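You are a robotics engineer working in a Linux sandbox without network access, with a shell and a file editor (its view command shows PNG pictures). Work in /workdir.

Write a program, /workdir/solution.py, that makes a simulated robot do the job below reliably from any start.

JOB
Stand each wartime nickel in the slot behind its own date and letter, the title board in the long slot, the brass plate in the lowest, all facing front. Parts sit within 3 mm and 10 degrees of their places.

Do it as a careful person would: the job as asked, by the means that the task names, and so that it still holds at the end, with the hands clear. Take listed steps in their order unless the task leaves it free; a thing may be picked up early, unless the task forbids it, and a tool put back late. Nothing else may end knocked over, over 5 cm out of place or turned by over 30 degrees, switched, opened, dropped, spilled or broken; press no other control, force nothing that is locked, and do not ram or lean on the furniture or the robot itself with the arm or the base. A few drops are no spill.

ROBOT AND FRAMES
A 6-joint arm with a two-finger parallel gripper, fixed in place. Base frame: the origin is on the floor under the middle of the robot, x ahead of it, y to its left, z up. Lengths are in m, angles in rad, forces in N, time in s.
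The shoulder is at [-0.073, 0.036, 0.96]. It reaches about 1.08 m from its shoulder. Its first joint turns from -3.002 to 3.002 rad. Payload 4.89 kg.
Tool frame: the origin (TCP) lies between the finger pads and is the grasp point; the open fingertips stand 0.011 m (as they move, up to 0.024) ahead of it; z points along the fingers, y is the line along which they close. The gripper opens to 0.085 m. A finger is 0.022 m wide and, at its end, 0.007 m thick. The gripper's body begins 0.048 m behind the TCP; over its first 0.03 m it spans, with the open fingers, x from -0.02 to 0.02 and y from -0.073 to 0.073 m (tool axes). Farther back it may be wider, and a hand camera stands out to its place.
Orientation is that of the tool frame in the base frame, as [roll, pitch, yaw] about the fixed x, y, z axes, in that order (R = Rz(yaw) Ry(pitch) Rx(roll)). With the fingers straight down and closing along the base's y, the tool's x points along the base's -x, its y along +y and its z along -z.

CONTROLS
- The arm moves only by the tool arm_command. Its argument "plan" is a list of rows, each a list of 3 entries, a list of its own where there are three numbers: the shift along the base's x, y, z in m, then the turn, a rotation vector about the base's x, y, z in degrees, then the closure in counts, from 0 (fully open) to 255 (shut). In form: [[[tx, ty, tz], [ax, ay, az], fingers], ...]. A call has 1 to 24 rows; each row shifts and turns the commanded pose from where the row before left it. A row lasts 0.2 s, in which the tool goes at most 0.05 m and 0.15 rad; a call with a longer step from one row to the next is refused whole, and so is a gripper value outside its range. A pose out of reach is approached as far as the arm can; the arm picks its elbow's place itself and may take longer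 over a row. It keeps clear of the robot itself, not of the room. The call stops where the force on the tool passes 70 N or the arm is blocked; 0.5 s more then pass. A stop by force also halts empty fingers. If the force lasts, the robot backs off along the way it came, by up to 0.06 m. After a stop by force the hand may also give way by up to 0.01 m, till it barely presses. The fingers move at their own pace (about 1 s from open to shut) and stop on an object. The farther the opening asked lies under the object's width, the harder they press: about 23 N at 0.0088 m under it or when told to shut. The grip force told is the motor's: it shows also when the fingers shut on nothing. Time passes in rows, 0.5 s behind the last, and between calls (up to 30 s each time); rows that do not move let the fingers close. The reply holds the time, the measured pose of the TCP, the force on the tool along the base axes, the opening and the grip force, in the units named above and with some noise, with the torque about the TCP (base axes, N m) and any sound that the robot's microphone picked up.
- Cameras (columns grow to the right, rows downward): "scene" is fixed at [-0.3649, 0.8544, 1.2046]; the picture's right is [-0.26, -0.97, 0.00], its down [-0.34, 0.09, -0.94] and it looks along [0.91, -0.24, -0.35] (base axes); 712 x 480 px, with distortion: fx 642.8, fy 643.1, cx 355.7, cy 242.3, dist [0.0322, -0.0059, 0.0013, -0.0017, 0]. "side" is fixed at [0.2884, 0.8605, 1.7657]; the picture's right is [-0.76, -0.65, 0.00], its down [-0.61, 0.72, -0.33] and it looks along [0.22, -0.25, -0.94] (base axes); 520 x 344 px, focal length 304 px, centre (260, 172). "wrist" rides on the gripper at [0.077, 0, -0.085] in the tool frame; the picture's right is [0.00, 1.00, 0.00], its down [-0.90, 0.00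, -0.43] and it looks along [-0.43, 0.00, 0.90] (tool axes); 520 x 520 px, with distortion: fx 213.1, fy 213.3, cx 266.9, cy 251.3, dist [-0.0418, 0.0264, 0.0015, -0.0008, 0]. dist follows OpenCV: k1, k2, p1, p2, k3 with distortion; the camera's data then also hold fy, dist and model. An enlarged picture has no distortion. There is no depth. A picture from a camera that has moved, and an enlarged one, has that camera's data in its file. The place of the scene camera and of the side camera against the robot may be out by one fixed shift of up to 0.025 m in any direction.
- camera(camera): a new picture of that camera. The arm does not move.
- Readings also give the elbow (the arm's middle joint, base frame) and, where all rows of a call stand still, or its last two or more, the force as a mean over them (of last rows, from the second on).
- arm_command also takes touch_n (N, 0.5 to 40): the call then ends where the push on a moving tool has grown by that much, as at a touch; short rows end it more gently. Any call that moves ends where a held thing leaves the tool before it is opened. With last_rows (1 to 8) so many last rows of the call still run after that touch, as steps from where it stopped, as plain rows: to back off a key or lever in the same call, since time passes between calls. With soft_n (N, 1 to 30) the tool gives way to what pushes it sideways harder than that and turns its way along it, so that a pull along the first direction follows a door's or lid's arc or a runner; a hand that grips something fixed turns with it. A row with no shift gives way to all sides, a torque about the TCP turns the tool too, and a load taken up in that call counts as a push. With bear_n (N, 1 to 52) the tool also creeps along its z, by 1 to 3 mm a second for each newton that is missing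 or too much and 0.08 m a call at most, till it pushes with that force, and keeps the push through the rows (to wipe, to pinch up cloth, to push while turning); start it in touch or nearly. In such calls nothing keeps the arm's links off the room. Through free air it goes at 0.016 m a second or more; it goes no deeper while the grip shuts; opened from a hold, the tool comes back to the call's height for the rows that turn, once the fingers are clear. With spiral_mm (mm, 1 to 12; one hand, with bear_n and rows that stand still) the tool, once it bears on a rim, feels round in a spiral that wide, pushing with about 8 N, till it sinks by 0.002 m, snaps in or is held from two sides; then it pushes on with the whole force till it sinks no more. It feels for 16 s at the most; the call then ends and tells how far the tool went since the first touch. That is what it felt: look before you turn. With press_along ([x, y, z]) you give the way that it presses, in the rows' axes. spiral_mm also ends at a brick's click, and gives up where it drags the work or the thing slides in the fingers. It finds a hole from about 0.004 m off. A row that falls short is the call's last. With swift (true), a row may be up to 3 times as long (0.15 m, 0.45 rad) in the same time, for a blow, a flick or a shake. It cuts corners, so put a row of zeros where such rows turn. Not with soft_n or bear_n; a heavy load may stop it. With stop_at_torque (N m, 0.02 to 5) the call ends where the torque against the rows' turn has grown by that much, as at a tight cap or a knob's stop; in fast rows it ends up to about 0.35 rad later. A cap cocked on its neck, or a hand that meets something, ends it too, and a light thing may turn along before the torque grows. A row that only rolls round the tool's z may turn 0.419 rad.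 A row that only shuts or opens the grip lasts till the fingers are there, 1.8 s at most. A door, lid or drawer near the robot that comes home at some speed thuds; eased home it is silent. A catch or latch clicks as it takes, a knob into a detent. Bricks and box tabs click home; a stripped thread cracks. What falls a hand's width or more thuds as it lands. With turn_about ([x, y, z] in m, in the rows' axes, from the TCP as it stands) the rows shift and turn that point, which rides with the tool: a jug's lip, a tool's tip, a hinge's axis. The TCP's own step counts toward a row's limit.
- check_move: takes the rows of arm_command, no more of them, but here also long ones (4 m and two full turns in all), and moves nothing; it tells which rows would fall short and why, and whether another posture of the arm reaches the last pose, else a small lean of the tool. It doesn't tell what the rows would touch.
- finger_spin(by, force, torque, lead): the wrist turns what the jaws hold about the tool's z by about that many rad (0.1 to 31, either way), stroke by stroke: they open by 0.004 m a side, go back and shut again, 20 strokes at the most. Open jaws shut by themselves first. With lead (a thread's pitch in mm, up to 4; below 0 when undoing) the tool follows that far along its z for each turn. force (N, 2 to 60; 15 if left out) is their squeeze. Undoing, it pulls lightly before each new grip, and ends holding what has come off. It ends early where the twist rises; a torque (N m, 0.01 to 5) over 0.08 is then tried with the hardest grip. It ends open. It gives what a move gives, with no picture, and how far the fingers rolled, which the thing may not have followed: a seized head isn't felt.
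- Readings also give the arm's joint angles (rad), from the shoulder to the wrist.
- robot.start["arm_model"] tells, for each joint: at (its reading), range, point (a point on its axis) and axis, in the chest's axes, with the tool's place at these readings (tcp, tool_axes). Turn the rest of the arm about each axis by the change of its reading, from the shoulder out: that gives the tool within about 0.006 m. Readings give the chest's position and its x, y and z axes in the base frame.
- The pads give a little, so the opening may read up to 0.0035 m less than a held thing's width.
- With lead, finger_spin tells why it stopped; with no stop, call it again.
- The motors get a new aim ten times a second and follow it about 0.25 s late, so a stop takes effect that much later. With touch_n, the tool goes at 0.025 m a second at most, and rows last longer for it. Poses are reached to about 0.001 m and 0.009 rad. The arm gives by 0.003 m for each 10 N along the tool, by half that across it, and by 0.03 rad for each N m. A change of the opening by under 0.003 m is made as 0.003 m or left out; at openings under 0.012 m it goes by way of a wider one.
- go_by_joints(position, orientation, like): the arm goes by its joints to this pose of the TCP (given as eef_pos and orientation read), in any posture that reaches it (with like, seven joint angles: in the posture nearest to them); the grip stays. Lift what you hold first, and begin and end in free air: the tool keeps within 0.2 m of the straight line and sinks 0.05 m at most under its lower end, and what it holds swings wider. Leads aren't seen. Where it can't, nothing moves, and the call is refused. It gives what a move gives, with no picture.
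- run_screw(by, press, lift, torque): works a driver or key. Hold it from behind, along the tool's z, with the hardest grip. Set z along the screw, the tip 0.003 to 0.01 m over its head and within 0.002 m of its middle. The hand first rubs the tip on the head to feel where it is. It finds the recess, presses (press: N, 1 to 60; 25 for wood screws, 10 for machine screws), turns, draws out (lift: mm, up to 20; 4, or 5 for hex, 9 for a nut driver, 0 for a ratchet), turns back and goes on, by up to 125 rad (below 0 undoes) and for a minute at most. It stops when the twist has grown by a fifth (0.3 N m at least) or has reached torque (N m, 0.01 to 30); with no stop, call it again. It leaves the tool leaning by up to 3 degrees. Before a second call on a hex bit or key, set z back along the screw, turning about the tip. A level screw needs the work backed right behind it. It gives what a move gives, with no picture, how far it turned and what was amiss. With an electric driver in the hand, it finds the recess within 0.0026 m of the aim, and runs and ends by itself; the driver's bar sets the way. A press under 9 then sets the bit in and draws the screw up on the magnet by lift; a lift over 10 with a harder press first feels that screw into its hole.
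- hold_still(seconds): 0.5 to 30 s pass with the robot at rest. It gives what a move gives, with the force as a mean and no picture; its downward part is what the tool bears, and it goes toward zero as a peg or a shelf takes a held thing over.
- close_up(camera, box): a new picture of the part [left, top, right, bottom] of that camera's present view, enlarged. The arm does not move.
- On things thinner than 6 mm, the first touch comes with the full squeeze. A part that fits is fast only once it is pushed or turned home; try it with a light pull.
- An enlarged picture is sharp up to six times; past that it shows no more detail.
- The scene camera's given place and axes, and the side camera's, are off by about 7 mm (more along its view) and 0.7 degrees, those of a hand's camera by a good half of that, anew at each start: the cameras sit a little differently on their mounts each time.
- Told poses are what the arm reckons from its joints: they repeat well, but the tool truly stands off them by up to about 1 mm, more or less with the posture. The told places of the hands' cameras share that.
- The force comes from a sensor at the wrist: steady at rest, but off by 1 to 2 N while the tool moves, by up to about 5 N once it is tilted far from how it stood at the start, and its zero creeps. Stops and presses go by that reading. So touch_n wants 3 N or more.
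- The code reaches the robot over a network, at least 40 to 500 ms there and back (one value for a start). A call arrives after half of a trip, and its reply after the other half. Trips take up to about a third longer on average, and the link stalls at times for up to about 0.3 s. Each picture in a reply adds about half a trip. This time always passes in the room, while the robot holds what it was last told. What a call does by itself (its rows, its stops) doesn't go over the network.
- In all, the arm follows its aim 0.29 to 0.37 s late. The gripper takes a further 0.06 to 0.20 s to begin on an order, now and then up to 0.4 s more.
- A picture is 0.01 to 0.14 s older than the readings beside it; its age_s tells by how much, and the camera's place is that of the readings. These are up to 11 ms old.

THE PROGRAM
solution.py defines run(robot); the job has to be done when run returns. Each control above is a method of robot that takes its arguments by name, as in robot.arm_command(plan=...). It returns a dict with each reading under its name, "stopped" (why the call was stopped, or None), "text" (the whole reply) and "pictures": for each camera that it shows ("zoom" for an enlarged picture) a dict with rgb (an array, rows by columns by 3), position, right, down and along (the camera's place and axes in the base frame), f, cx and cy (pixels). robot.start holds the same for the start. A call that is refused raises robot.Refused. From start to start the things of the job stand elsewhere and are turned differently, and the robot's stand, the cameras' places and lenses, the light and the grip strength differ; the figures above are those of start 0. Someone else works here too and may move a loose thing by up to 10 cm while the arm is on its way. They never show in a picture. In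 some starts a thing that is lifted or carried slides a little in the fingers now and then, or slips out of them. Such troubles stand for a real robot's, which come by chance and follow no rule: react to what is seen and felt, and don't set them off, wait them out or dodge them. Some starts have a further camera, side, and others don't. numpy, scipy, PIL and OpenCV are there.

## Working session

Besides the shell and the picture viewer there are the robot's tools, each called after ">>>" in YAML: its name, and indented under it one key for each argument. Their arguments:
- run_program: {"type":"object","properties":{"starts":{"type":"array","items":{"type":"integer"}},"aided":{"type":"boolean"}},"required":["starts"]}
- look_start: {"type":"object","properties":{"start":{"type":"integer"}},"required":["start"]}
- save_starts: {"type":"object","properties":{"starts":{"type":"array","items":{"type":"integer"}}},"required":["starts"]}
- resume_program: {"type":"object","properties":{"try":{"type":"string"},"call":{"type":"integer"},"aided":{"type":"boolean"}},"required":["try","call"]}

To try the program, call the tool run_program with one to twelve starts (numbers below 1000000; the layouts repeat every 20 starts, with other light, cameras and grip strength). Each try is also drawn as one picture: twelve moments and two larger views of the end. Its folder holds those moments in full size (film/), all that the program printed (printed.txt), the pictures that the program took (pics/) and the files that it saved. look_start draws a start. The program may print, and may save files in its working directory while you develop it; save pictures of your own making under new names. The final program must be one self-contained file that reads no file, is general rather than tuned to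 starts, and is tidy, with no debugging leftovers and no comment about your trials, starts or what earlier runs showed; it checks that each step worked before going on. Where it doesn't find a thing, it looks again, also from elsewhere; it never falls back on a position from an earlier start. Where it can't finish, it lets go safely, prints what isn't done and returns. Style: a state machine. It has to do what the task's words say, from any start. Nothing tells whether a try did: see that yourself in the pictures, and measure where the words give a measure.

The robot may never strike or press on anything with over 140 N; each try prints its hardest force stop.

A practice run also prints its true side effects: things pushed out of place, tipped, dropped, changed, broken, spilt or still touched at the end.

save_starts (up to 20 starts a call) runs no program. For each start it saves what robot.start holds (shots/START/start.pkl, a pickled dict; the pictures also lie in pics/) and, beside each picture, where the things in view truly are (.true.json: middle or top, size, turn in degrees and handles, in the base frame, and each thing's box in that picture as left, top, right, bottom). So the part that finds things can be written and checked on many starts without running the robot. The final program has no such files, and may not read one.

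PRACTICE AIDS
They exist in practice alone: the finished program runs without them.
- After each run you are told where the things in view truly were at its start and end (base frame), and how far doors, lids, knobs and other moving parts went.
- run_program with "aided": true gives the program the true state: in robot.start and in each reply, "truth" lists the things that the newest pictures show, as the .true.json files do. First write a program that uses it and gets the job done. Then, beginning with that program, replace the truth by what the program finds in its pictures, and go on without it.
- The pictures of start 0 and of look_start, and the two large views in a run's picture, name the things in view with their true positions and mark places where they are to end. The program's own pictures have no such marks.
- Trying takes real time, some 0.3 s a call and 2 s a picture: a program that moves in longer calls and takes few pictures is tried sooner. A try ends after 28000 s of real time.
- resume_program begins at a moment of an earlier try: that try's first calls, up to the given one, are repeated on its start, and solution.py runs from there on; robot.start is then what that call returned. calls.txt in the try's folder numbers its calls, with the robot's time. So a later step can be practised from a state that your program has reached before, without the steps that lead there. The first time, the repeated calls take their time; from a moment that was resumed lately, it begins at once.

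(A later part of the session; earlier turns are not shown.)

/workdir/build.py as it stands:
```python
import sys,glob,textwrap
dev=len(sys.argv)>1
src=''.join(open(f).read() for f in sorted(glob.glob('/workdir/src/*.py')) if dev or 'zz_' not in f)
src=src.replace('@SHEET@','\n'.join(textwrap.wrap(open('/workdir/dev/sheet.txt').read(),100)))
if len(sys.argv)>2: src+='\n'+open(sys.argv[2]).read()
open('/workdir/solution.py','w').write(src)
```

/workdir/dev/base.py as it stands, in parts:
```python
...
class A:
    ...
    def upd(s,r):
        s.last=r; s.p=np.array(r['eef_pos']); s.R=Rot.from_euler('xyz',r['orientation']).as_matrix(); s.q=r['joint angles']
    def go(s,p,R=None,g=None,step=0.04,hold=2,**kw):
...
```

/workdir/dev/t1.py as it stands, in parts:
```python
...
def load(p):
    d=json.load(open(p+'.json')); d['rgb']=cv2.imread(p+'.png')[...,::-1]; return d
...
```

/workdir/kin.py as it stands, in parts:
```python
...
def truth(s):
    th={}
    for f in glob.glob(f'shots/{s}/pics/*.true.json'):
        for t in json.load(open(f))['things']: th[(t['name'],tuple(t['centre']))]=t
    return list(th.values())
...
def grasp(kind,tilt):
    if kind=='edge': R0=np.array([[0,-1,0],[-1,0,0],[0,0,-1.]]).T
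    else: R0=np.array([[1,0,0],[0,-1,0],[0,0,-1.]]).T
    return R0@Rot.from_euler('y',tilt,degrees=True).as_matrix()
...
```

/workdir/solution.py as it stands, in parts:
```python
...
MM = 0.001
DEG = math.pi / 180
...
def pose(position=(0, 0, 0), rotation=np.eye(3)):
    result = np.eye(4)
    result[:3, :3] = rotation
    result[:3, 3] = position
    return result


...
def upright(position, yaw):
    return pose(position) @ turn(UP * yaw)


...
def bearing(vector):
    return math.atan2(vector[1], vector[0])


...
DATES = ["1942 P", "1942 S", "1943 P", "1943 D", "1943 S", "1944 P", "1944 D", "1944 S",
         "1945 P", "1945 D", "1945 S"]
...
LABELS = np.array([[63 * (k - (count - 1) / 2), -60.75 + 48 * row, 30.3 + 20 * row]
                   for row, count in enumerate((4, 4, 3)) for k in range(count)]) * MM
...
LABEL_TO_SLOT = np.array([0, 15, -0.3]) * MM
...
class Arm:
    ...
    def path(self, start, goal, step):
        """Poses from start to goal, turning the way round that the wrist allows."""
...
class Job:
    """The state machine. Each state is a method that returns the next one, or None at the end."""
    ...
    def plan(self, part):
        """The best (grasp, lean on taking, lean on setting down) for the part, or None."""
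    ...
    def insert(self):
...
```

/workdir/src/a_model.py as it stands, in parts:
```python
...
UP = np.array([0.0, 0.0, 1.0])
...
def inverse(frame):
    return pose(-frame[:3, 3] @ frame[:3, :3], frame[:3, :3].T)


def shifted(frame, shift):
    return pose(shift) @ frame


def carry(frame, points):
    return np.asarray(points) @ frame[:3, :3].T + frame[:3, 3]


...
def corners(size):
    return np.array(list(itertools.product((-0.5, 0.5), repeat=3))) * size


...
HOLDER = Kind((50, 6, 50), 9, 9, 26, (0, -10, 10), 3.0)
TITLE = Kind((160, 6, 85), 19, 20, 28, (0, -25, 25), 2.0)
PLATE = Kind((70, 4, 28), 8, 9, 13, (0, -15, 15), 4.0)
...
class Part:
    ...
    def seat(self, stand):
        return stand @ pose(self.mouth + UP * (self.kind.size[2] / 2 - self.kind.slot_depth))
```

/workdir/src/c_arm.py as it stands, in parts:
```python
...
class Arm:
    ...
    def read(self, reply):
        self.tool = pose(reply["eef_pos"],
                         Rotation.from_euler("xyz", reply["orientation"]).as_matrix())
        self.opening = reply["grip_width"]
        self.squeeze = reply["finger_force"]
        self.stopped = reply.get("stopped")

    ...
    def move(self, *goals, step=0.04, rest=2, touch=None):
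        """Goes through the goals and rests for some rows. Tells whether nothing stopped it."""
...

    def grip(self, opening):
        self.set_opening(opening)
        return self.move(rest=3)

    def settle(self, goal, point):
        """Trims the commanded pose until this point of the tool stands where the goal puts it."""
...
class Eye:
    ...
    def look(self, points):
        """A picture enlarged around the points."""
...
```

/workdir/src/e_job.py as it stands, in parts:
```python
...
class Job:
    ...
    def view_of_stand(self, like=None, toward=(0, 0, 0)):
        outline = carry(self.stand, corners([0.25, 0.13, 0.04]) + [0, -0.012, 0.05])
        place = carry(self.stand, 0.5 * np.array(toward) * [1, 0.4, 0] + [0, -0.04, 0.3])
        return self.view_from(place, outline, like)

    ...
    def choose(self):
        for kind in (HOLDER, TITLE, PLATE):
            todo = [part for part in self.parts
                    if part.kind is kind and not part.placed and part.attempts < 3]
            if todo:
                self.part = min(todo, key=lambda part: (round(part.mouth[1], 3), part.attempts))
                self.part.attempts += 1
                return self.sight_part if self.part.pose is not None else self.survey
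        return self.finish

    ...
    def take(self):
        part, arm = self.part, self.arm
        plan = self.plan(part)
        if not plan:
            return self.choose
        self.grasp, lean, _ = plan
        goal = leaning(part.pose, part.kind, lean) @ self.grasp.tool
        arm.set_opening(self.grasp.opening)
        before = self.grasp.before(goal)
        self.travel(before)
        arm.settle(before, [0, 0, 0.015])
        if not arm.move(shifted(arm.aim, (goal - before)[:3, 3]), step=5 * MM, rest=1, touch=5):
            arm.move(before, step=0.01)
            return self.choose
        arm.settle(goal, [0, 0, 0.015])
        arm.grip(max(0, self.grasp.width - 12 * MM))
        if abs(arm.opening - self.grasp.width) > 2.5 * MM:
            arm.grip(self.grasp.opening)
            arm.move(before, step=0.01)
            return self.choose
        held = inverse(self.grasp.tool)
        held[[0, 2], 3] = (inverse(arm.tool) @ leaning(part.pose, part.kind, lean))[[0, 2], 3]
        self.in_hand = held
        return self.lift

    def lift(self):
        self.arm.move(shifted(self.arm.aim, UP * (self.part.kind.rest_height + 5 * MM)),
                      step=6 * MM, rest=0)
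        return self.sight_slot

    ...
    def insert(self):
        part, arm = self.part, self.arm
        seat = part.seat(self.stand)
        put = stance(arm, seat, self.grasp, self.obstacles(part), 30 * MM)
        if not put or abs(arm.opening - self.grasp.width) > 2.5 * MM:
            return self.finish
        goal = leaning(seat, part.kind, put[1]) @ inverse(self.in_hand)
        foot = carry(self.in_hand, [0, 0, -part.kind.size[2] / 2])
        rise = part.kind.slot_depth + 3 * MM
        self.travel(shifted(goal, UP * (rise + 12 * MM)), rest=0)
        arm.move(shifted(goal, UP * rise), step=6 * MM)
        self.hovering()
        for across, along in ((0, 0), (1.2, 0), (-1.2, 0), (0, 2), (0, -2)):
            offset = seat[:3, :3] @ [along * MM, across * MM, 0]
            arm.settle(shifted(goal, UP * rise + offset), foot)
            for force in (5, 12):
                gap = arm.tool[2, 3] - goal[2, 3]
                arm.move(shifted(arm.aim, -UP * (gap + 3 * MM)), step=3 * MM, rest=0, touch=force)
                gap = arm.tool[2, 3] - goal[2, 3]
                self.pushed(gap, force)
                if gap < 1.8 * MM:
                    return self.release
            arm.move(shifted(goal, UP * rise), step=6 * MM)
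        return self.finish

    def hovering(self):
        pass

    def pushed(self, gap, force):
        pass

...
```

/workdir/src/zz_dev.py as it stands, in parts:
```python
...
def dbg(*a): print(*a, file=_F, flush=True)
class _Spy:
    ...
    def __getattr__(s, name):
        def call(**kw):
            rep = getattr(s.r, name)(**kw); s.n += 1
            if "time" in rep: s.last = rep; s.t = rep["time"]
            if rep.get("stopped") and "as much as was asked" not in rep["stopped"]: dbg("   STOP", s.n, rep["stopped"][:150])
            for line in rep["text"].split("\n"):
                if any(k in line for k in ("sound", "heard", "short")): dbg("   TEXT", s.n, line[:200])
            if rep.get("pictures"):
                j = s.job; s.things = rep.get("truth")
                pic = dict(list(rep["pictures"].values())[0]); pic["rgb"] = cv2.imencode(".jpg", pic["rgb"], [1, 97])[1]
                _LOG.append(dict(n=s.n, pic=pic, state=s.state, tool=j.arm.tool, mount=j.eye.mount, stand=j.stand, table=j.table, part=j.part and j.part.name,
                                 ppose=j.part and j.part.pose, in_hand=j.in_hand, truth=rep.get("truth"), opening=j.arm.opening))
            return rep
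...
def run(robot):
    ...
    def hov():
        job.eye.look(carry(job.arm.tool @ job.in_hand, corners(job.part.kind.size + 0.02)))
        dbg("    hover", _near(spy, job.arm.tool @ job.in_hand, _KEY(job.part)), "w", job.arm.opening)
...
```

View /workdir/start0/pics/000_scene.png

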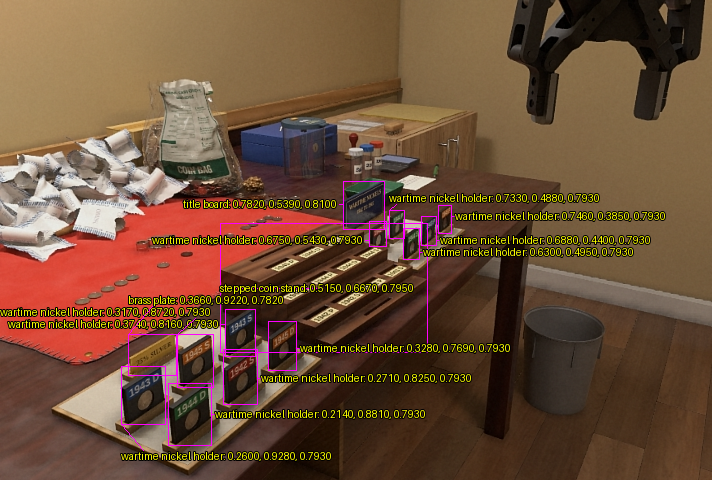

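```bash
cd /workdir && ls runs runs/008_start0 runs/008_start0/film | head -60; cat shots/0/pics/000_scene.true.json | head -60; cat dev/lastlog.py mont.py; cat kin.py | head -40
```

```text
runs:
002_start1
003_start0
004_start15
005_start15
006_start15
007_start15
008_start0

runs/008_start0:
calls.txt
dev.txt
film
film.png
log.pkl
pics
printed.txt
solution.py

runs/008_start0/film:
00_0s.png
01_21s.png
02_43s.png
03_68s.png
04_85s.png
05_101s.png
06_121s.png
07_144s.png
08_172s.png
09_219s.png
10_259s.png
11_302s.png
{"time_s": 0.0, "things": [{"name": "stepped coin stand", "centre": [0.515, 0.667, 0.795], "size": [0.26, 0.2, 0.07], "yaw": -49.0, "tilt": 0, "foot_top_z": [0.76, 0.83], "box": [220, 223, 427, 352]}, {"name": "wartime nickel holder", "centre": [0.675, 0.543, 0.793], "size": [0.05, 0.006, 0.05], "yaw": -43.0, "tilt": 0, "foot_top_z": [0.768, 0.818], "box": [369, 221, 386, 246]}, {"name": "wartime nickel holder", "centre": [0.271, 0.825, 0.793], "size": [0.05, 0.006, 0.05], "yaw": -44.0, "tilt": 0, "foot_top_z": [0.768, 0.818], "box": [223, 349, 257, 404]}, {"name": "wartime nickel holder", "centre": [0.688, 0.44, 0.793], "size": [0.05, 0.006, 0.05], "yaw": -43.0, "tilt": 0, "foot_top_z": [0.768, 0.818], "box": [421, 216, 436, 245]}, {"name": "wartime nickel holder", "centre": [0.26, 0.928, 0.793], "size": [0.05, 0.006, 0.05], "yaw": -44.0, "tilt": 0, "foot_top_z": [0.768, 0.818], "box": [121, 366, 165, 424]}, {"name": "wartime nickel holder", "centre": [0.374, 0.816, 0.793], "size": [0.05, 0.006, 0.05], "yaw": -44.0, "tilt": 0, "foot_top_z": [0.768, 0.818], "box": [225, 309, 255, 356]}, {"name": "wartime nickel holder", "centre": [0.733, 0.488, 0.793], "size": [0.05, 0.006, 0.05], "yaw": -43.0, "tilt": 0, "foot_top_z": [0.768, 0.818], "box": [389, 210, 404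, 238]}, {"name": "wartime nickel holder", "centre": [0.214, 0.881, 0.793], "size": [0.05, 0.006, 0.05], "yaw": -44.0, "tilt": 0, "foot_top_z": [0.768, 0.818], "box": [168, 383, 211, 445]}, {"name": "wartime nickel holder", "centre": [0.63, 0.495, 0.793], "size": [0.05, 0.006, 0.05], "yaw": -43.0, "tilt": 0, "foot_top_z": [0.768, 0.818], "box": [403, 228, 419, 259]}, {"name": "wartime nickel holder", "centre": [0.746, 0.385, 0.793], "size": [0.05, 0.006, 0.05], "yaw": -43.0, "tilt": 0, "foot_top_z": [0.768, 0.818], "box": [438, 205, 451, 233]}, {"name": "wartime nickel holder", "centre": [0.328, 0.769, 0.793], "size": [0.05, 0.006, 0.05], "yaw": -44.0, "tilt": 0, "foot_top_z": [0.768, 0.818], "box": [268, 321, 296, 370]}, {"name": "wartime nickel holder", "centre": [0.317, 0.872, 0.793], "size": [0.05, 0.006, 0.05], "yaw": -44.0, "tilt": 0, "foot_top_z": [0.768, 0.818], "box": [177, 334, 213, 387]}, {"name": "title board", "centre": [0.782, 0.539, 0.81], "size": [0.16, 0.006, 0.085], "yaw": -43.0, "tilt": 0, "foot_top_z": [0.768, 0.853], "box": [343, 181, 384, 229]}, {"name": "brass plate", "centre": [0.366, 0.922, 0.782], "size": [0.07, 0.004, 0.028], "yaw": -44.0, "tilt": 0, "foot_top_z": [0.768, 0.796], "box": [128, 334, 176, 375]}]}import sys,pickle,cv2,numpy as np
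L=pickle.load(open(sys.argv[1]+'/log.pkl','rb')); idx=eval(sys.argv[2]); nc=int(sys.argv[3]); sz=int(sys.argv[4]) if len(sys.argv)>4 else 400
ims=[]
for i in idx:
    im=cv2.resize((255*(L[i]['pic']['rgb']/255.)**.7).astype(np.uint8),(sz,sz),interpolation=cv2.INTER_AREA); cv2.putText(im,f"{i} {L[i]['tag']}",(3,14),0,.5,(0,255,0));ims.append(im)
while len(ims)%nc: ims.append(ims[0]*0)
cv2.imwrite('/workdir/m.png',np.vstack([np.hstack(ims[i:i+nc]) for i in range(0,len(ims),nc)])[...,::-1])
import sys,cv2,numpy as np
out=sys.argv[1]; nc=int(sys.argv[2]); fs=sys.argv[3:]
ims=[cv2.imread(f) for f in fs]
H=max(i.shape[0] for i in ims);W=max(i.shape[1] for i in ims)
L=[]
for f,i in zip(fs,ims):
    c=np.zeros((H,W,3),np.uint8);c[:i.shape[0],:i.shape[1]]=i;cv2.putText(c,f.split('/')[-1],(3,14),0,0.5,(0,255,0),1);L.append(c)
while len(L)%nc:L.append(np.zeros((H,W,3),np.uint8))
cv2.imwrite(out,np.vstack([np.hstack(L[i:i+nc]) for i in range(0,len(L),nc)]))
import numpy as np, math, pickle, json, glob
from scipy.spatial.transform import Rotation as Rot
B=np.array([0.06,0,0.96]);A2=0.425;A3=0.3922;D4=0.1333;D5=0.0997;D6=0.242
def ik(p,R):
    z=R[:,2];W=p-D6*z-B
    r=math.hypot(W[0],W[1]); q1=math.atan2(W[1],W[0])-math.asin(min(1,D4/r))
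    e=np.array([math.cos(q1),math.sin(q1),0]); n=np.array([-e[1],e[0],0])
    u=np.cross(z,n); u/=np.linalg.norm(u)
    P=W-D5*u; x=P@e; h=P[2]; d=math.hypot(x,h)
    return A2+A3-d,q1,u
def truth(s):
    th={}
    for f in glob.glob(f'shots/{s}/pics/*.true.json'):
        for t in json.load(open(f))['things']: th[(t['name'],tuple(t['centre']))]=t
    return list(th.values())
def frame(yaw):
    a=math.radians(yaw); return np.array([[math.cos(a),-math.sin(a),0],[math.sin(a),math.cos(a),0],[0,0,1]])
def grasp(kind,tilt):
    if kind=='edge': R0=np.array([[0,-1,0],[-1,0,0],[0,0,-1.]]).T
    else: R0=np.array([[1,0,0],[0,-1,0],[0,0,-1.]]).T
    return R0@Rot.from_euler('y',tilt,degrees=True).as_matrix()
if __name__=='__main__':
    d=pickle.load(open('shots/0/start.pkl','rb'));m=d['arm_model']
    P=np.array(m['point']);A=np.array(m['axis'])
    print(ik(np.array(d['eef_pos']),np.array(m['tool_axes']).T))
    n=A[1]
    def inpl(v): return np.linalg.norm(v-n*(v@n))
    print(inpl(P[3]-P[1]),inpl(P[4]-P[3]),(P[6]-P[0])@n,(P[6]-P[5])@A[5])
    for s in range(20):
        T=truth(s); st=[t for t in T if 'stand' in t['name']][0]
        def need(p,F,lift):
            o=[]
            for kind in('edge','face'):
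                best=None
                for t in sorted(range(-60,61,2),key=abs):
                    R=F@grasp(kind,t)
                    if ik(p,R)[0]>0.004 and ik(p+[0,0,lift],R)[0]>0.004: best=t;break
                o.append('--' if best is None else str(best))
            return '/'.join(o)
        L=[]
```

```bash
cd /workdir && python3 - <<'E'
import pickle,numpy as np
L=pickle.load(open('runs/008_start0/log.pkl','rb'))
for l in L:
    if l['state']=='sight_part': print(l['part'],np.round(l['ppose'][:3,3],3))
E
sed -n 1,30p runs/008_start0/calls.txt | cut -c1-220; cat dev/t1.py | head -40
```

```text
1942 P [0.675 0.544 0.795]
1942 S [0.27  0.825 0.795]
1943 P [0.687 0.441 0.795]
1943 D [0.259 0.929 0.795]
1943 D [0.259 0.928 0.794]
1943 D [0.259 0.928 0.794]
1943 S [0.373 0.816 0.795]
1944 P [0.733 0.489 0.795]
1 4.2 s arm_command
2 4.2 s close_up
3 7.4 s arm_command
4 7.5 s close_up
5 11.6 s arm_command
6 11.7 s close_up
7 15.0 s arm_command
8 15.1 s close_up
9 20.6 s arm_command
10 20.7 s close_up
11 24.8 s arm_command
12 24.9 s close_up
13 28.5 s arm_command
14 28.6 s close_up
15 36.0 s arm_command
16 36.0 s close_up
17 42.8 s arm_command
18 42.9 s close_up
19 50.6 s arm_command
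20 50.6 s close_up
21 53.2 s arm_command
22 54.4 s arm_command
23 56.7 s arm_command
24 57.8 s arm_command
25 59.0 s arm_command
26 60.1 s arm_command
27 61.2 s arm_command
28 62.9 s arm_command
29 64.3 s arm_command
30 68.2 s arm_command
import sys,pickle,time; sys.path.insert(0,'/workdir')
from solution import *
np.set_printoptions(precision=2,suppress=True)
he=np.load('/workdir/dev/x15.npy')[11:]
L=pickle.load(open('/workdir/runs/003_start0/log.pkl','rb')) if 0 else None
import json
def load(p):
    d=json.load(open(p+'.json')); d['rgb']=cv2.imread(p+'.png')[...,::-1]; return d
v=View(load('/workdir/runs/003_start0/pics/003_zoom'),np.zeros(6))
t=time.time(); G=stand_guesses(v,0.76); print(time.time()-t,[(g[:3,3],bearing(g[:,0])/DEG) for g in G[:2]])
P=[label_print(i,None) for i in range(11)]
t=time.time(); r=track(v,G[0],P,np.array([.05,.05,.03,.02,.02,.2]),.01,4); print(time.time()-t,r[0][:3,3]*1000,bearing(r[0][:,0])/DEG,[round(s.score,2) for s in r[1]],np.std([s.misfit(r[0]) for s in r[1]]))
for i in range(11):
    s=date_scores(v,r[0]@P[i].place,.042,'dark'); print(DATES[s.argmax()],np.sort(s)[-2:],end='; ')
print()
L=pickle.load(open('/workdir/runs/004_start15/log.pkl','rb'))
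for k in (41,44,46,47,61,63,64):
    v=View(L[k]['pic'],he)
    for name,prs,kind in(('h',holder_prints(None),HOLDER),('t',TITLE_PRINTS,TITLE),('p',PLATE_PRINTS,PLATE)):
        t=time.time(); G=standing_guesses(v,prs[0],.769+kind.size[2]/2); dt=time.time()-t
        for g in G:
            r=track(v,g,prs,np.array([.02,.02,.002,.01,.01,.2]),.006)
            if r:
                s=date_scores(v,r[0]@prs[0].place,.0432,'white')
                print(k,name,round(dt,2),len(G),r[0][:3,3]*1000,round(bearing(r[0][:,0])/DEG,1),round(r[1][0].score,2),*((DATES[s.argmax()],np.sort(s)[-2:]) if name=='h' else ()))
```

```bash
cd /workdir && cat > dev/lay.py <<'E'
import sys,pickle,time; sys.path.insert(0,'/workdir')
import solution as S
from solution import *
import kin
np.set_printoptions(precision=2,suppress=True,linewidth=200)
class R: 
    Refused=Exception
    def __init__(s,k): s.start=pickle.load(open(f'/workdir/shots/{k}/start.pkl','rb'))
LEFT={"1944 D":(-80,-134),"1942 S":(0,-134),"1945 D":(80,-134),"1943 D":(-80,-68),"1945 S":(0,-68),"1943 S":(80,-68)}
RIGHT={"1945 P":(-80,-134),"1943 P":(0,-134),"1944 S":(80,-134),"1942 P":(-80,-68),"1944 P":(0,-68)}
def job_of(k):
    j=Job(R(k)); T=kin.truth(k); f=lambda n:[t for t in T if n in t['name']]
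    st=f('stand')[0]; j.table=.76; j.stand=upright([*st['centre'][:2],.76],st['yaw']*DEG)
    P={p.name:p for p in j.parts}
    for i,d in enumerate(DATES): P[d].mouth=LABELS[i]+LABEL_TO_SLOT
    for name,arr in(('brass plate',LEFT),('title board',RIGHT)):
        t=f(name)
        if not t: print('missing',name); continue
        t=t[0]; F=upright(t['centre'],t['yaw']*DEG); P[name].pose=F
        for d,(x,y) in arr.items():
            G=F@pose([x*MM,y*MM,0]); G[2,3]=.793
            h=min(f('holder'),key=lambda h:np.linalg.norm(h['centre']-G[:3,3]))
            if np.linalg.norm(h['centre']-G[:3,3])<.006: G=upright(h['centre'],h['yaw']*DEG)
            P[d].pose=G
    return j
E
python3 - <<'E'
import sys; sys.path.insert(0,'/workdir/dev')
from lay import *
for k in range(20):
    j=job_of(k); out=[]
    for p in j.parts:
        if p.pose is None: out.append('?'); continue
        pl=j.plan(p)
        if pl:
            g=pl[0]; t=math.degrees(math.asin(g.tool[0 if g.by_faces else 1,2])); out.append(f"{'' if g.by_faces else 'E'}{t:.0f}"+(f"o{g.tool[0,3]*1000:.0f}" if g.cost>abs(t)/15+.1 else '')+(f"L{pl[1]/DEG:.0f},{pl[2]/DEG:.0f}" if pl[1] or pl[2] else ''))
        else: out.append('X')
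        p.placed=True
    print(k,f"stand r={np.hypot(*(j.stand[:2,3]-[.06,0])):.2f} yaw={bearing(j.stand[:,0])/DEG:.0f}",' '.join(out))
E
```

```text
0 stand r=0.81 yaw=-49 0 0 0 X 0 0 0 0 0 0 -5 0 E20
1 stand r=0.77 yaw=-50 0 0 0 0 0 0 0 0 0 0 0 0 E5
2 stand r=0.79 yaw=-42 0 0 0 -5L2,0 0 0 0 0 0 0 0 5 E15
3 stand r=0.89 yaw=-147 X -5o11 0 -5o11 X -5 0 0 -10 0 0 0L2,0 E5L2,-2
4 stand r=0.75 yaw=-52 0 0 0 -5o11L3,0 0 0 0 0 0 0 0 0 E15
5 stand r=0.71 yaw=-46 0 0 0 0 0 0 0 0 0 0 0 0 E0
6 stand r=0.89 yaw=-155 X -10L0,2 0 -5 X -5 0 0 -10 0 0 5 X
7 stand r=0.73 yaw=-42 0 0 0 0 0 0 0 0 0 0 0 0 E0
8 stand r=0.76 yaw=-41 0 0 0 0 0 0 0 0 0 0 0 0 E0
9 stand r=0.66 yaw=-44 0 0 0 0 0 0 0 0 0 0 0 0 E0
10 stand r=0.79 yaw=117 0 0 0 0 0 0 0 0 0 0 0 0 E0
11 stand r=0.79 yaw=61 0 0 0 0 0 0 0 0 0 0 0 0 E10
12 stand r=0.77 yaw=-51 0 0 0 -5o11 0 0 0 0 0 0 0 0 E10
13 stand r=0.67 yaw=-151 0 0 0 0 0 0 0 0 0 0 0 0 E0
14 stand r=0.72 yaw=-126 0 0 0 0 0 0 0 0 0 0 0 0 E0
15 stand r=0.69 yaw=-46 0 0 0 0 0 0 0 0 0 0 0 0 E0
16 stand r=0.69 yaw=-43 0 0 0 0 0 0 0 0 0 0 0 0 E0
17 stand r=0.77 yaw=-47 0 0 0 -5o11L3,0 0 0 0 0 0 0 0 0 E15
18 stand r=0.76 yaw=-44 0 0 0 0 0 0 0 0 0 0 0 0 E0
19 stand r=0.76 yaw=-43 0 0 0 0 0 0 0 0 0 0 0 0 E5
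```

```bash
cd /workdir && cat dev/base.py; sed -n 58,82p runs/008_start0/calls.txt | tr '\n' ';'
```

```text
import numpy as np, pickle, time, math
from scipy.spatial.transform import Rotation as Rot
def frame(yaw):
    a=math.radians(yaw); return np.array([[math.cos(a),-math.sin(a),0],[math.sin(a),math.cos(a),0],[0,0,1]])
def Rtool(a,tilt=0,side=0):
    x=np.array([math.cos(a),math.sin(a),0]); z=np.array([0,0,-1.])
    return np.column_stack([x,np.cross(z,x),z])@Rot.from_euler('yx',[tilt,side],degrees=True).as_matrix()
CAM=np.array([0.077,0,-0.085])
B=np.array([0.06,0,0.96]);A2=0.425;A3=0.392;D4=0.134;D5=0.1;D6=0.242
def ik(p,R):
    z=R[:,2];W=p-D6*z-B
    q1=math.atan2(W[1],W[0])-math.asin(min(1,D4/math.hypot(W[0],W[1])))
    e=np.array([math.cos(q1),math.sin(q1),0]); n=np.array([-e[1],e[0],0])
    u=np.cross(n,z)*-1; u/=np.linalg.norm(u)
    P=W-D5*u
    return A2+A3-math.hypot(P@e,P[2]),q1,math.atan2(np.cross(-u,R[:,0])@z,-u@R[:,0])
def split(R):
    z=R[:,2]; ax=np.cross([0,0,-1.],z); n=np.linalg.norm(ax); t=ax/max(n,1e-9)*math.atan2(n,-z[2])
    x=Rot.from_rotvec(-t).apply(R[:,0]); return t,math.atan2(x[1],x[0])
class A:
    def __init__(s,robot):
        s.r=robot; s.g=0; s.log=[]; s.upd(robot.start); s.cp=s.p.copy(); s.cR=s.R.copy()
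    def upd(s,r):
        s.last=r; s.p=np.array(r['eef_pos']); s.R=Rot.from_euler('xyz',r['orientation']).as_matrix(); s.q=r['joint angles']
    def go(s,p,R=None,g=None,step=0.04,hold=2,**kw):
        R=s.cR if R is None else R; p=np.array(p,float)
        if g is not None: s.g=g
        t0,y0=split(s.cR); t1,y1=split(R); m0,a0,r0=ik(s.cp,s.cR); m1,a1,r1=ik(p,R)
        assert m1>0 and abs(r1)<3.03,(m1,r1)
        want=(a1-a0)-(r1-r0); dy=y1-y0; dy+=2*math.pi*round((want-dy)/(2*math.pi))
        d=p-s.cp
        n=max(1,int(math.ceil(max(np.linalg.norm(d)/step,(abs(dy)+np.linalg.norm(t1-t0))/0.14))))
        Rs=[Rot.from_rotvec(t0+(t1-t0)*f).as_matrix()@Rtool(y0+dy*f) for f in np.linspace(0,1,n+1)]
        rows=[[list(d/n),list(np.degrees(Rot.from_matrix(b@a.T).as_rotvec())),s.g] for a,b in zip(Rs,Rs[1:])]+[[[0,0,0],[0,0,0],s.g]]*hold
        for i in range(0,len(rows),24):
            r=s.r.arm_command(plan=rows[i:i+24],**kw); s.upd(r)
            if r['stopped']: break
        s.cp=p; s.cR=R; s.say(r)
        if r['stopped']: print(r['text']); s.cp=s.p.copy(); s.cR=s.R.copy()
        return r
    def say(s,r):
        print('t=%.1f e'%r['time'],np.round((s.p-s.cp)*1000,1),np.round(np.degrees(Rot.from_matrix(s.R@s.cR.T).as_rotvec()),2),'F',r['force'],'w',r['grip_width'],r['finger_force'],r['stopped'] or '')
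    def snap(s,box=None,tag='',cam='wrist'):
        r=s.r.camera(camera=cam) if box is None else s.r.close_up(camera=cam,box=[int(b) for b in box])
        pic=list(r['pictures'].values())[0]
        s.log.append(dict(pic=pic,p=s.p.copy(),R=s.R.copy(),tag=tag,truth=r.get('truth'),keys=list(r),w=s.last['grip_width']))
        return pic
    def zoom(s,X,half,tag=''):
        c=s.p+s.R@CAM; d=s.R.T@(np.array(X)-c)
        z=d@[-0.428,0,0.9036]; u=266.9+213*d[1]/z; v=251.3+213*(d@[-0.9036,0,-0.428])/z
        u=min(max(u,half),520-half);v=min(max(v,half),520-half)
        return s.snap([u-half,v-half,u+half,v+half],tag)
    def save(s): pickle.dump(s.log,open('log.pkl','wb'))
58 107.0 s arm_command;59 110.9 s arm_command;60 111.0 s close_up;61 114.5 s arm_command;62 116.2 s arm_command;63 116.3 s close_up;64 117.5 s arm_command;65 118.6 s arm_command;66 119.7 s arm_command;67 120.9 s arm_command;68 122.4 s arm_command;69 123.8 s arm_command;70 125.1 s arm_command;71 126.3 s arm_command;72 127.4 s arm_command;73 128.5 s arm_command;74 129.7 s arm_command;75 131.1 s arm_command;76 132.5 s arm_command;77 133.8 s arm_command;78 135.0 s arm_command;79 136.5 s arm_command;80 138.1 s arm_command;81 140.0 s arm_command;82 141.3 s arm_command;
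```

```bash
cd /workdir && cat dev/base.py > solution.py && cat >> solution.py <<'E'
def run(robot):
    a=A(robot); a.g=255; a.say=lambda r:None
    p0=a.p.copy(); R0=a.R.copy(); ex,ey=R0[:,0],R0[:,1]
    Z=[[0,0,0],[0,0,0],255]
    def rep(tag,r):
        a.upd(r); d=a.p-p0
        print(tag,'t%.1f'%(r['time']-t0),'d',np.round([d@ex*1e3,d@ey*1e3,d[2]*1e3],1),'F',np.round([np.dot(r['force'],ex),np.dot(r['force'],ey),r['force'][2]],1),(r['stopped'] or '')[:110])
    first=True
    for mode in('spiral','soft','bear'):
        for dx,dy in((0,0),(0,1.3),(0,-1.3),(1.5,0),(0,3),(-3,-2)):
            if mode!='spiral' and abs(dy)>1.5: continue
            a.cp=a.p.copy(); a.cR=a.R.copy()
            a.go([a.p[0],a.p[1],p0[2]+.02],R0,step=.006)
            g=p0+ex*dx/1e3+ey*dy/1e3+[0,0,.011]
            a.go(g,R0,step=.006)
            for _ in range(2):
                e=g-a.p
                if np.linalg.norm(e)>.0004: a.go(a.cp+.85*e,R0,hold=1)
            t0=a.last['time']; d=a.p-p0; tag=f'{mode} {d@ex*1e3:.1f},{d@ey*1e3:.1f}'
            if mode=='spiral': r=robot.arm_command(plan=[Z]*3,bear_n=8,spiral_mm=4,press_along=[0,0,-1])
            elif mode=='soft': r=robot.arm_command(plan=[[[0,0,-.0015],[0,0,0],255]]*10,soft_n=1.5,touch_n=15)
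            else: r=robot.arm_command(plan=[Z]*12,bear_n=15,soft_n=1,press_along=[0,0,-1])
            rep(tag,r)
            if first or (dy==3): print(r['text']); first=False
    robot.camera(camera='wrist')
E
```

```text
(no output)
```

>>> resume_program:
  try: "008_start0"
  call: 80
  aided: true

```text
start 0: the program ran to its end; ended at 309 s after 69 calls; force stops 0; side effects: wns is still touched; picture: runs/009_start0/film.png
truly, at the start (base frame, m): stepped coin stand middle [0.515, 0.667, 0.795], turned -49.0 degrees; wartime nickel holder middle [0.675, 0.543, 0.793], turned -43.0 degrees; wartime nickel holder middle [0.271, 0.825, 0.793], turned -44.0 degrees; wartime nickel holder middle [0.688, 0.44, 0.793], turned -43.0 degrees; wartime nickel holder middle [0.26, 0.928, 0.793], turned -44.0 degrees; wartime nickel holder middle [0.374, 0.816, 0.793], turned -44.0 degrees; wartime nickel holder middle [0.733, 0.488, 0.793], turned -43.0 degrees; wartime nickel holder middle [0.214, 0.881, 0.793], turned -44.0 degrees; wartime nickel holder middle [0.63, 0.495, 0.793], turned -43.0 degrees; wartime nickel holder middle [0.746, 0.385, 0.793], turned -43.0 degrees; wartime nickel holder middle [0.328, 0.769, 0.793], turned -44.0 degrees; wartime nickel holder middle [0.317, 0.872, 0.793], turned -44.0 degrees; title board middle [0.782, 0.539, 0.81], turned -43.0 degrees; brass plate middle [0.366, 0.922, 0.782], turned -44.0 degrees
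truly, at the end (base frame, m): stepped coin stand middle [0.517, 0.665, 0.795], turned -48.0 degrees; wartime nickel holder middle [0.42, 0.706, 0.806], turned -49.0 degrees; wartime nickel holder middle [0.46, 0.66, 0.81], turned -49.0 degrees; wartime nickel holder middle [0.688, 0.44, 0.793], turned -43.0 degrees; wartime nickel holder middle [0.26, 0.928, 0.793], turned -45.0 degrees; wartime nickel holder middle [0.374, 0.816, 0.793], turned -44.0 degrees; wartime nickel holder middle [0.733, 0.488, 0.793], turned -43.0 degrees; wartime nickel holder middle [0.213, 0.88, 0.793], turned -45.0 degrees; wartime nickel holder middle [0.63, 0.495, 0.793], turned -43.0 degrees; wartime nickel holder middle [0.746, 0.385, 0.793], turned -43.0 degrees; wartime nickel holder middle [0.328, 0.768, 0.793], turned -44.0 degrees; wartime nickel holder middle [0.317, 0.872, 0.793], turned -44.0 degrees; title board middle [0.781, 0.539, 0.81], turned -43.0 degrees; brass plate middle [0.366, 0.922, 0.782], turned -44.0 degrees; first nickel board middle [0.318, 0.873, 0.768], turned -44.0 degrees; second nickel board middle [0.735, 0.489, 0.774], turned -43.0 degrees
 a turn about the tool's z of: [4.363, -1.571]
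the tool went since the first touch: [0.0005, -0.0014, -0.0004]
chest position: [0.0001, 0.0, 0.9599]
chest axes: [[1.0, 0.0, 0.0001], [0.0, 1.0, 0.0001], [-0.0001, -0.0001, 1.0]]
spiral -0.4,1.1 t3.7 d [ 0.7  0.5 -0.2] F [ 0.9 -1.   1.3] stopped in row 3: it sank and bears again, or is held from two sides; the commanded pose is now the measured o
spiral 0.2,-1.9 t5.0 d [ 1.4 -0.2 -0.6] F [-0.  -0.6  0.8] stopped in row 3: it sank and bears again, or is held from two sides; the commanded pose is now the measured o
spiral 1.9,0.7 t18.4 d [ 2.4 -1.9 -0.7] F [-12.4   5.2   8.5] 
spiral 0.7,2.5 t7.8 d [ 3.8  0.6 -1. ] F [ 0.1 -1.4  1.4] stopped in row 3: it sank and bears again, or is held from two sides; the commanded pose is now the measured o
time: 219.8
eef_pos: [0.4597, 0.659, 0.8295]
orientation: [-3.121, -0.008, -0.836]
force: [1.1, 0.8, 1.4]
mean force: [0.89, 0.2, 6.81]
moment: [-0.04, 0.1, 0.0]
grip_width: 0.0064
finger_force: 22.4
joint angles: [0.853, 0.81, 0.0, 1.248, 2.079, 1.581, -1.45]
elbow: [0.2568, 0.2369, 1.253]
joints allow a turn about the tool's z of: [4.363, -1.571]
the tool went since the first touch: [0.0043, -0.0014, -0.0094]
chest position: [0.0001, 0.0001, 0.9599]
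chest axes: [[1.0, 0.0, 0.0], [0.0, 1.0, 0.0], [0.0, 0.0, 1.0]]
stopped in row 3: it sank and bears again, or is held from two sides; the commanded pose is now the measured one
spiral -2.5,-2.1 t17.4 d [ 3.3 -1.  -0.8] F [ 0.  -0.6  1. ] stopped in row 3: it sank and bears again, or is held from two sides; the commanded pose is now the measured o
soft 0.1,-0.3 t2.4 d [ 1.  -0.2  6.6] F [ 0.4 -0.3  1.2] stopped in row 10: the force on the tool changed by as much as was asked; the commanded pose now lies on the r
soft 0.3,1.2 t2.6 d [0.8 0.3 5.5] F [ 0.4 -0.7  1. ] stopped in row 10: the force on the tool changed by as much as was asked; the commanded pose now lies on the r
soft 0.2,-1.8 t2.2 d [ 0.1 -0.7  5.4] F [-0.6 -0.2  1.5] stopped in row 9: the force on the tool changed by as much as was asked; the commanded pose now lies on the ro
soft 1.5,-0.1 t3.0 d [ 2.4 -0.2  3.6] F [ 0.  -0.9  0.7] stopped in row 10: the force on the tool changed by as much as was asked; the commanded pose now lies on the r
bear 0.6,0.1 t3.1 d [1.9 0.1 1.5] F [ 1.6 -0.  15.4] 
bear -0.1,2.0 t3.1 d [ 1.1 -0.   1.3] F [ 0.7 -2.8 14.7] 
bear -0.5,-1.3 t3.2 d [ 0.  -0.5  1.3] F [ 1.8 -0.  15.1] 
bear 1.7,0.3 t3.1 d [ 1.6 -0.1  1.1] F [ 1.8 -0.8 15.4]
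```

```bash
cd /workdir && grep -v "^[a-z ]*: " runs/009_start0/printed.txt | cut -c1-200 | head -8; ls runs/009_start0/pics runs/009_start0/film; python3 -c "
import cv2
i=cv2.imread('runs/009_start0/film.png');print(i.shape)"
```

```text
spiral -0.2,0.0 t18.3 d [ 1.7  0.3 -0.4] F [ 0.7 -1.8  4.4] 
eef_pos: [0.4586, 0.6608, 0.8301]
grip_width: 0.0064
finger_force: 22.3
joints allow a turn about the tool's z of: [4.363, -1.571]
spiral -0.4,1.1 t3.7 d [ 0.7  0.5 -0.2] F [ 0.9 -1.   1.3] stopped in row 3: it sank and bears again, or is held from two sides; the commanded pose is now the measured o
spiral 0.2,-1.9 t5.0 d [ 1.4 -0.2 -0.6] F [-0.  -0.6  0.8] stopped in row 3: it sank and bears again, or is held from two sides; the commanded pose is now the measured o
spiral 1.9,0.7 t18.4 d [ 2.4 -1.9 -0.7] F [-12.4   5.2   8.5] 
runs/009_start0/film:
00_0s.png
01_21s.png
02_43s.png
03_63s.png
04_80s.png
05_95s.png
06_114s.png
07_135s.png
08_171s.png
09_220s.png
10_273s.png
11_309s.png

runs/009_start0/pics:
182_wrist.json
182_wrist.png
(1000, 1280, 3)
```

View /workdir/runs/009_start0/film.png

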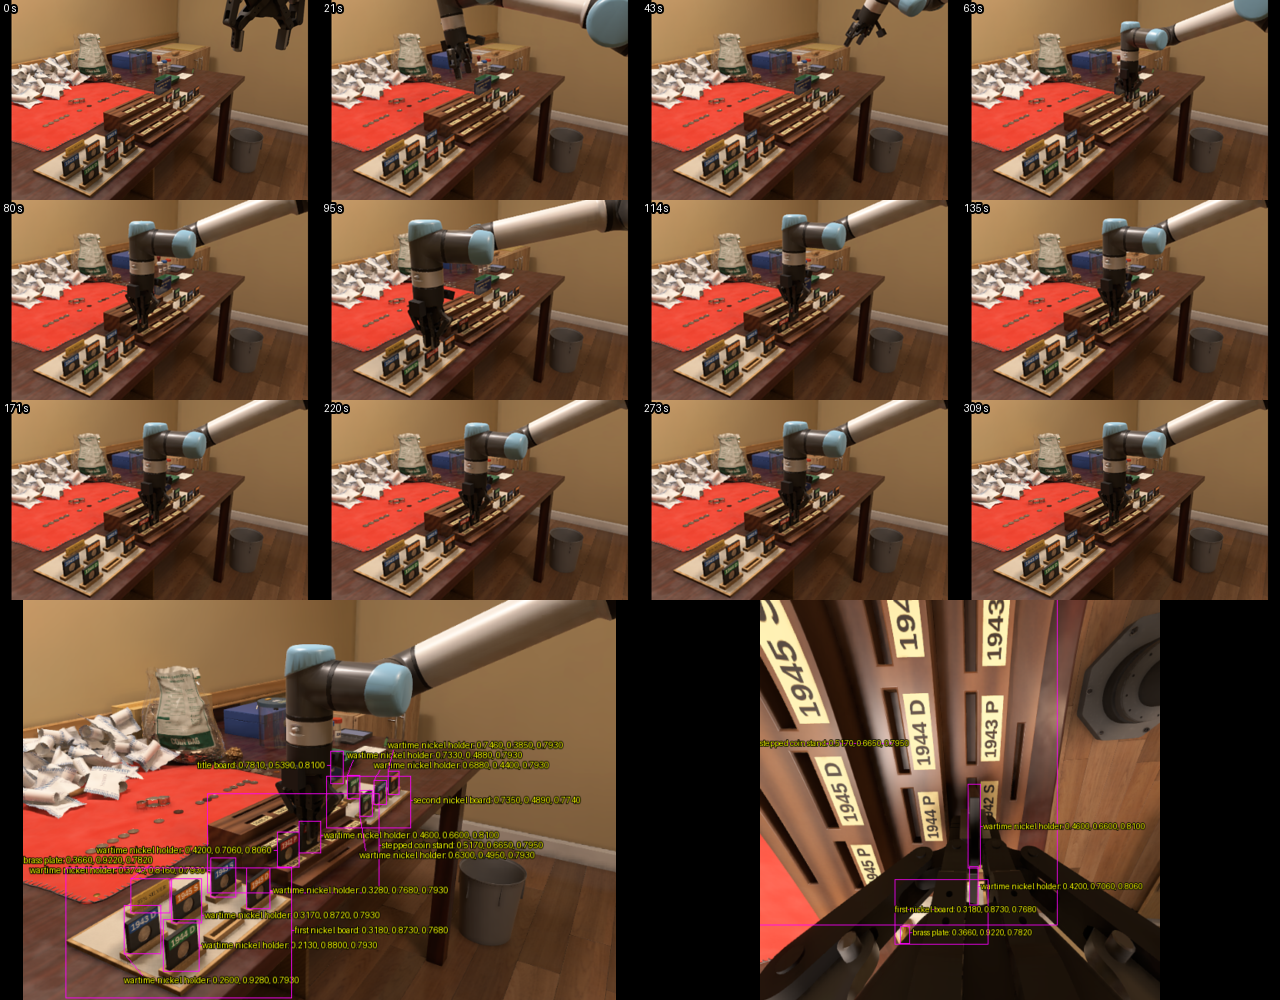

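```bash
cd /workdir && cat > dev/lg.py <<'E'
import sys,pickle,cv2,numpy as np
def load(run):
    L=pickle.load(open(f'/workdir/runs/{run}/log.pkl','rb'))
    for l in L: l['pic']['rgb']=cv2.imdecode(l['pic']['rgb'],1)
    return L
def sheet(ims,nc,sz,tags=None,out='/workdir/m.png',gamma=.7):
    o=[]
    for k,im in enumerate(ims):
        im=cv2.resize((255*(im/255.)**gamma).astype(np.uint8),(sz,int(sz*im.shape[0]/im.shape[1])),interpolation=cv2.INTER_AREA)
        if tags: cv2.putText(im,tags[k],(3,14),0,.5,(0,255,0))
        o.append(im)
    while len(o)%nc: o.append(o[0]*0)
    cv2.imwrite(out,np.vstack([np.hstack(o[i:i+nc]) for i in range(0,len(o),nc)])[...,::-1])
if __name__=='__main__':
    L=load(sys.argv[1]); sel=[l for l in L if eval(sys.argv[2],dict(l))]
    sheet([l['pic']['rgb'] for l in sel],int(sys.argv[3]),int(sys.argv[4]),[f"{l['n']} {l['state']} {l['part']}" for l in sel]); print(len(sel),sel[0]['pic']['rgb'].shape,[round(l['pic']['f']) for l in sel])
E
python3 dev/lg.py 008_start0 "state=='insert' or (state=='sight_slot' and n>140)" 3 420
```

```text
6 (520, 520, 3) [625, 625, 625, 625, 373, 625]
```

View /workdir/m.png

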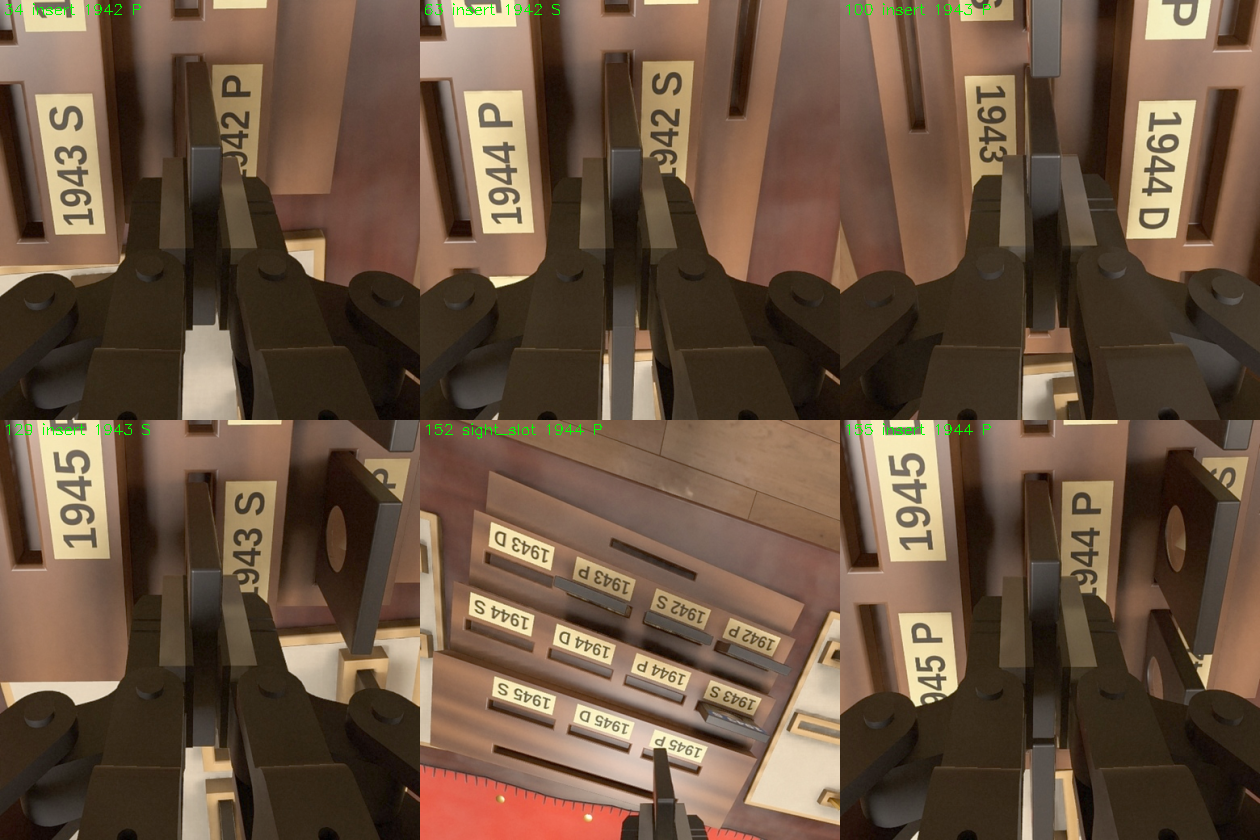

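```bash
cd /workdir
python3 - <<'E'
import re
s=open('src/c_arm.py').read()
s=s.replace('''    def grip(self, opening):''','''    def press(self, force, rows):
        """Presses straight down with that force, giving way to the sides."""
        still = [[[0, 0, 0], [0, 0, 0], self.closure]] * rows
        self.read(self.robot.arm_command(plan=still, bear_n=force, soft_n=1, press_along=[0, 0, -1]))
        self.aim = self.tool

    def grip(self, opening):''')
open('src/c_arm.py','w').write(s)
s=open('src/e_job.py').read()
a=s.index('        for across, along in ((0, 0)'); b=s.index('    def hovering')
s=s[:a]+'''        for across, along in ((0, 0), (0, 2.5), (0, -2.5), (1.5, 0), (-1.5, 0), (0, 5), (0, -5)):
            offset = seat[:3, :3] @ [along * MM, across * MM, 0]
            arm.settle(shifted(goal, UP * rise + offset), foot)
            arm.press(12, 12)
            gap = arm.tool[2, 3] - goal[2, 3]
            self.pushed(gap, (inverse(seat) @ arm.tool @ self.in_hand)[:3, 3] * 1000)
            if gap < part.kind.slot_depth - 3 * MM:
                return self.release
            arm.move(shifted(goal, UP * rise), step=6 * MM)
        return self.release

'''+s[b:]
s=s.replace('''        if not put or abs(arm.opening - self.grasp.width) > 2.5 * MM:
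            return self.finish
''','''        if abs(arm.opening - self.grasp.width) > 2.5 * MM:
            return self.lost
        put = put or (0, 0)
''')
s=s.replace('''        self.hovering()
''','''        self.hovering()
        if abs(arm.opening - self.grasp.width) > 2.5 * MM:
            return self.lost
''')
s=s.replace('''    def hovering(self):''','''    def lost(self):
        self.part.attempts, self.in_hand, self.part.pose = 9, None, None
        self.arm.grip(0.08)
        self.view_of_stand()
        self.robot.camera(camera="scene")
        return self.choose

    def hovering(self):''')
s=s.replace('''                      step=6 * MM, rest=0)
        return self.sight_slot''','''                      step=6 * MM)
        self.hovering()
        return self.sight_slot''')
s=s.replace('''        for kind in (HOLDER, TITLE, PLATE):
            todo''','''        for kind in (HOLDER, TITLE, PLATE):
            todo''')
s=s.replace('''        if not plan:
            return self.choose
''','''        if not plan:
            part.attempts = 9
            return self.choose
''')
open('src/e_job.py','w').write(s)
s=open('src/zz_dev.py').read()
s=s.replace('''job.eye.look(carry(job.arm.tool @ job.in_hand, corners(job.part.kind.size + 0.02)))''','''job.eye.look(carry(job.arm.tool @ job.in_hand, corners(job.part.kind.size + 0.008)))''')
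s=s.replace('''            if rep.get("pictures"):''','''            if "grip_width" in rep and s.job and s.job.in_hand is not None and rep["grip_width"] < 0.002: dbg("   EMPTY", s.n, rep["eef_pos"], rep["time"])
            if rep.get("pictures"):''')
open('src/zz_dev.py','w').write(s)
E
python3 build.py dev
```

```text
(no output)
```

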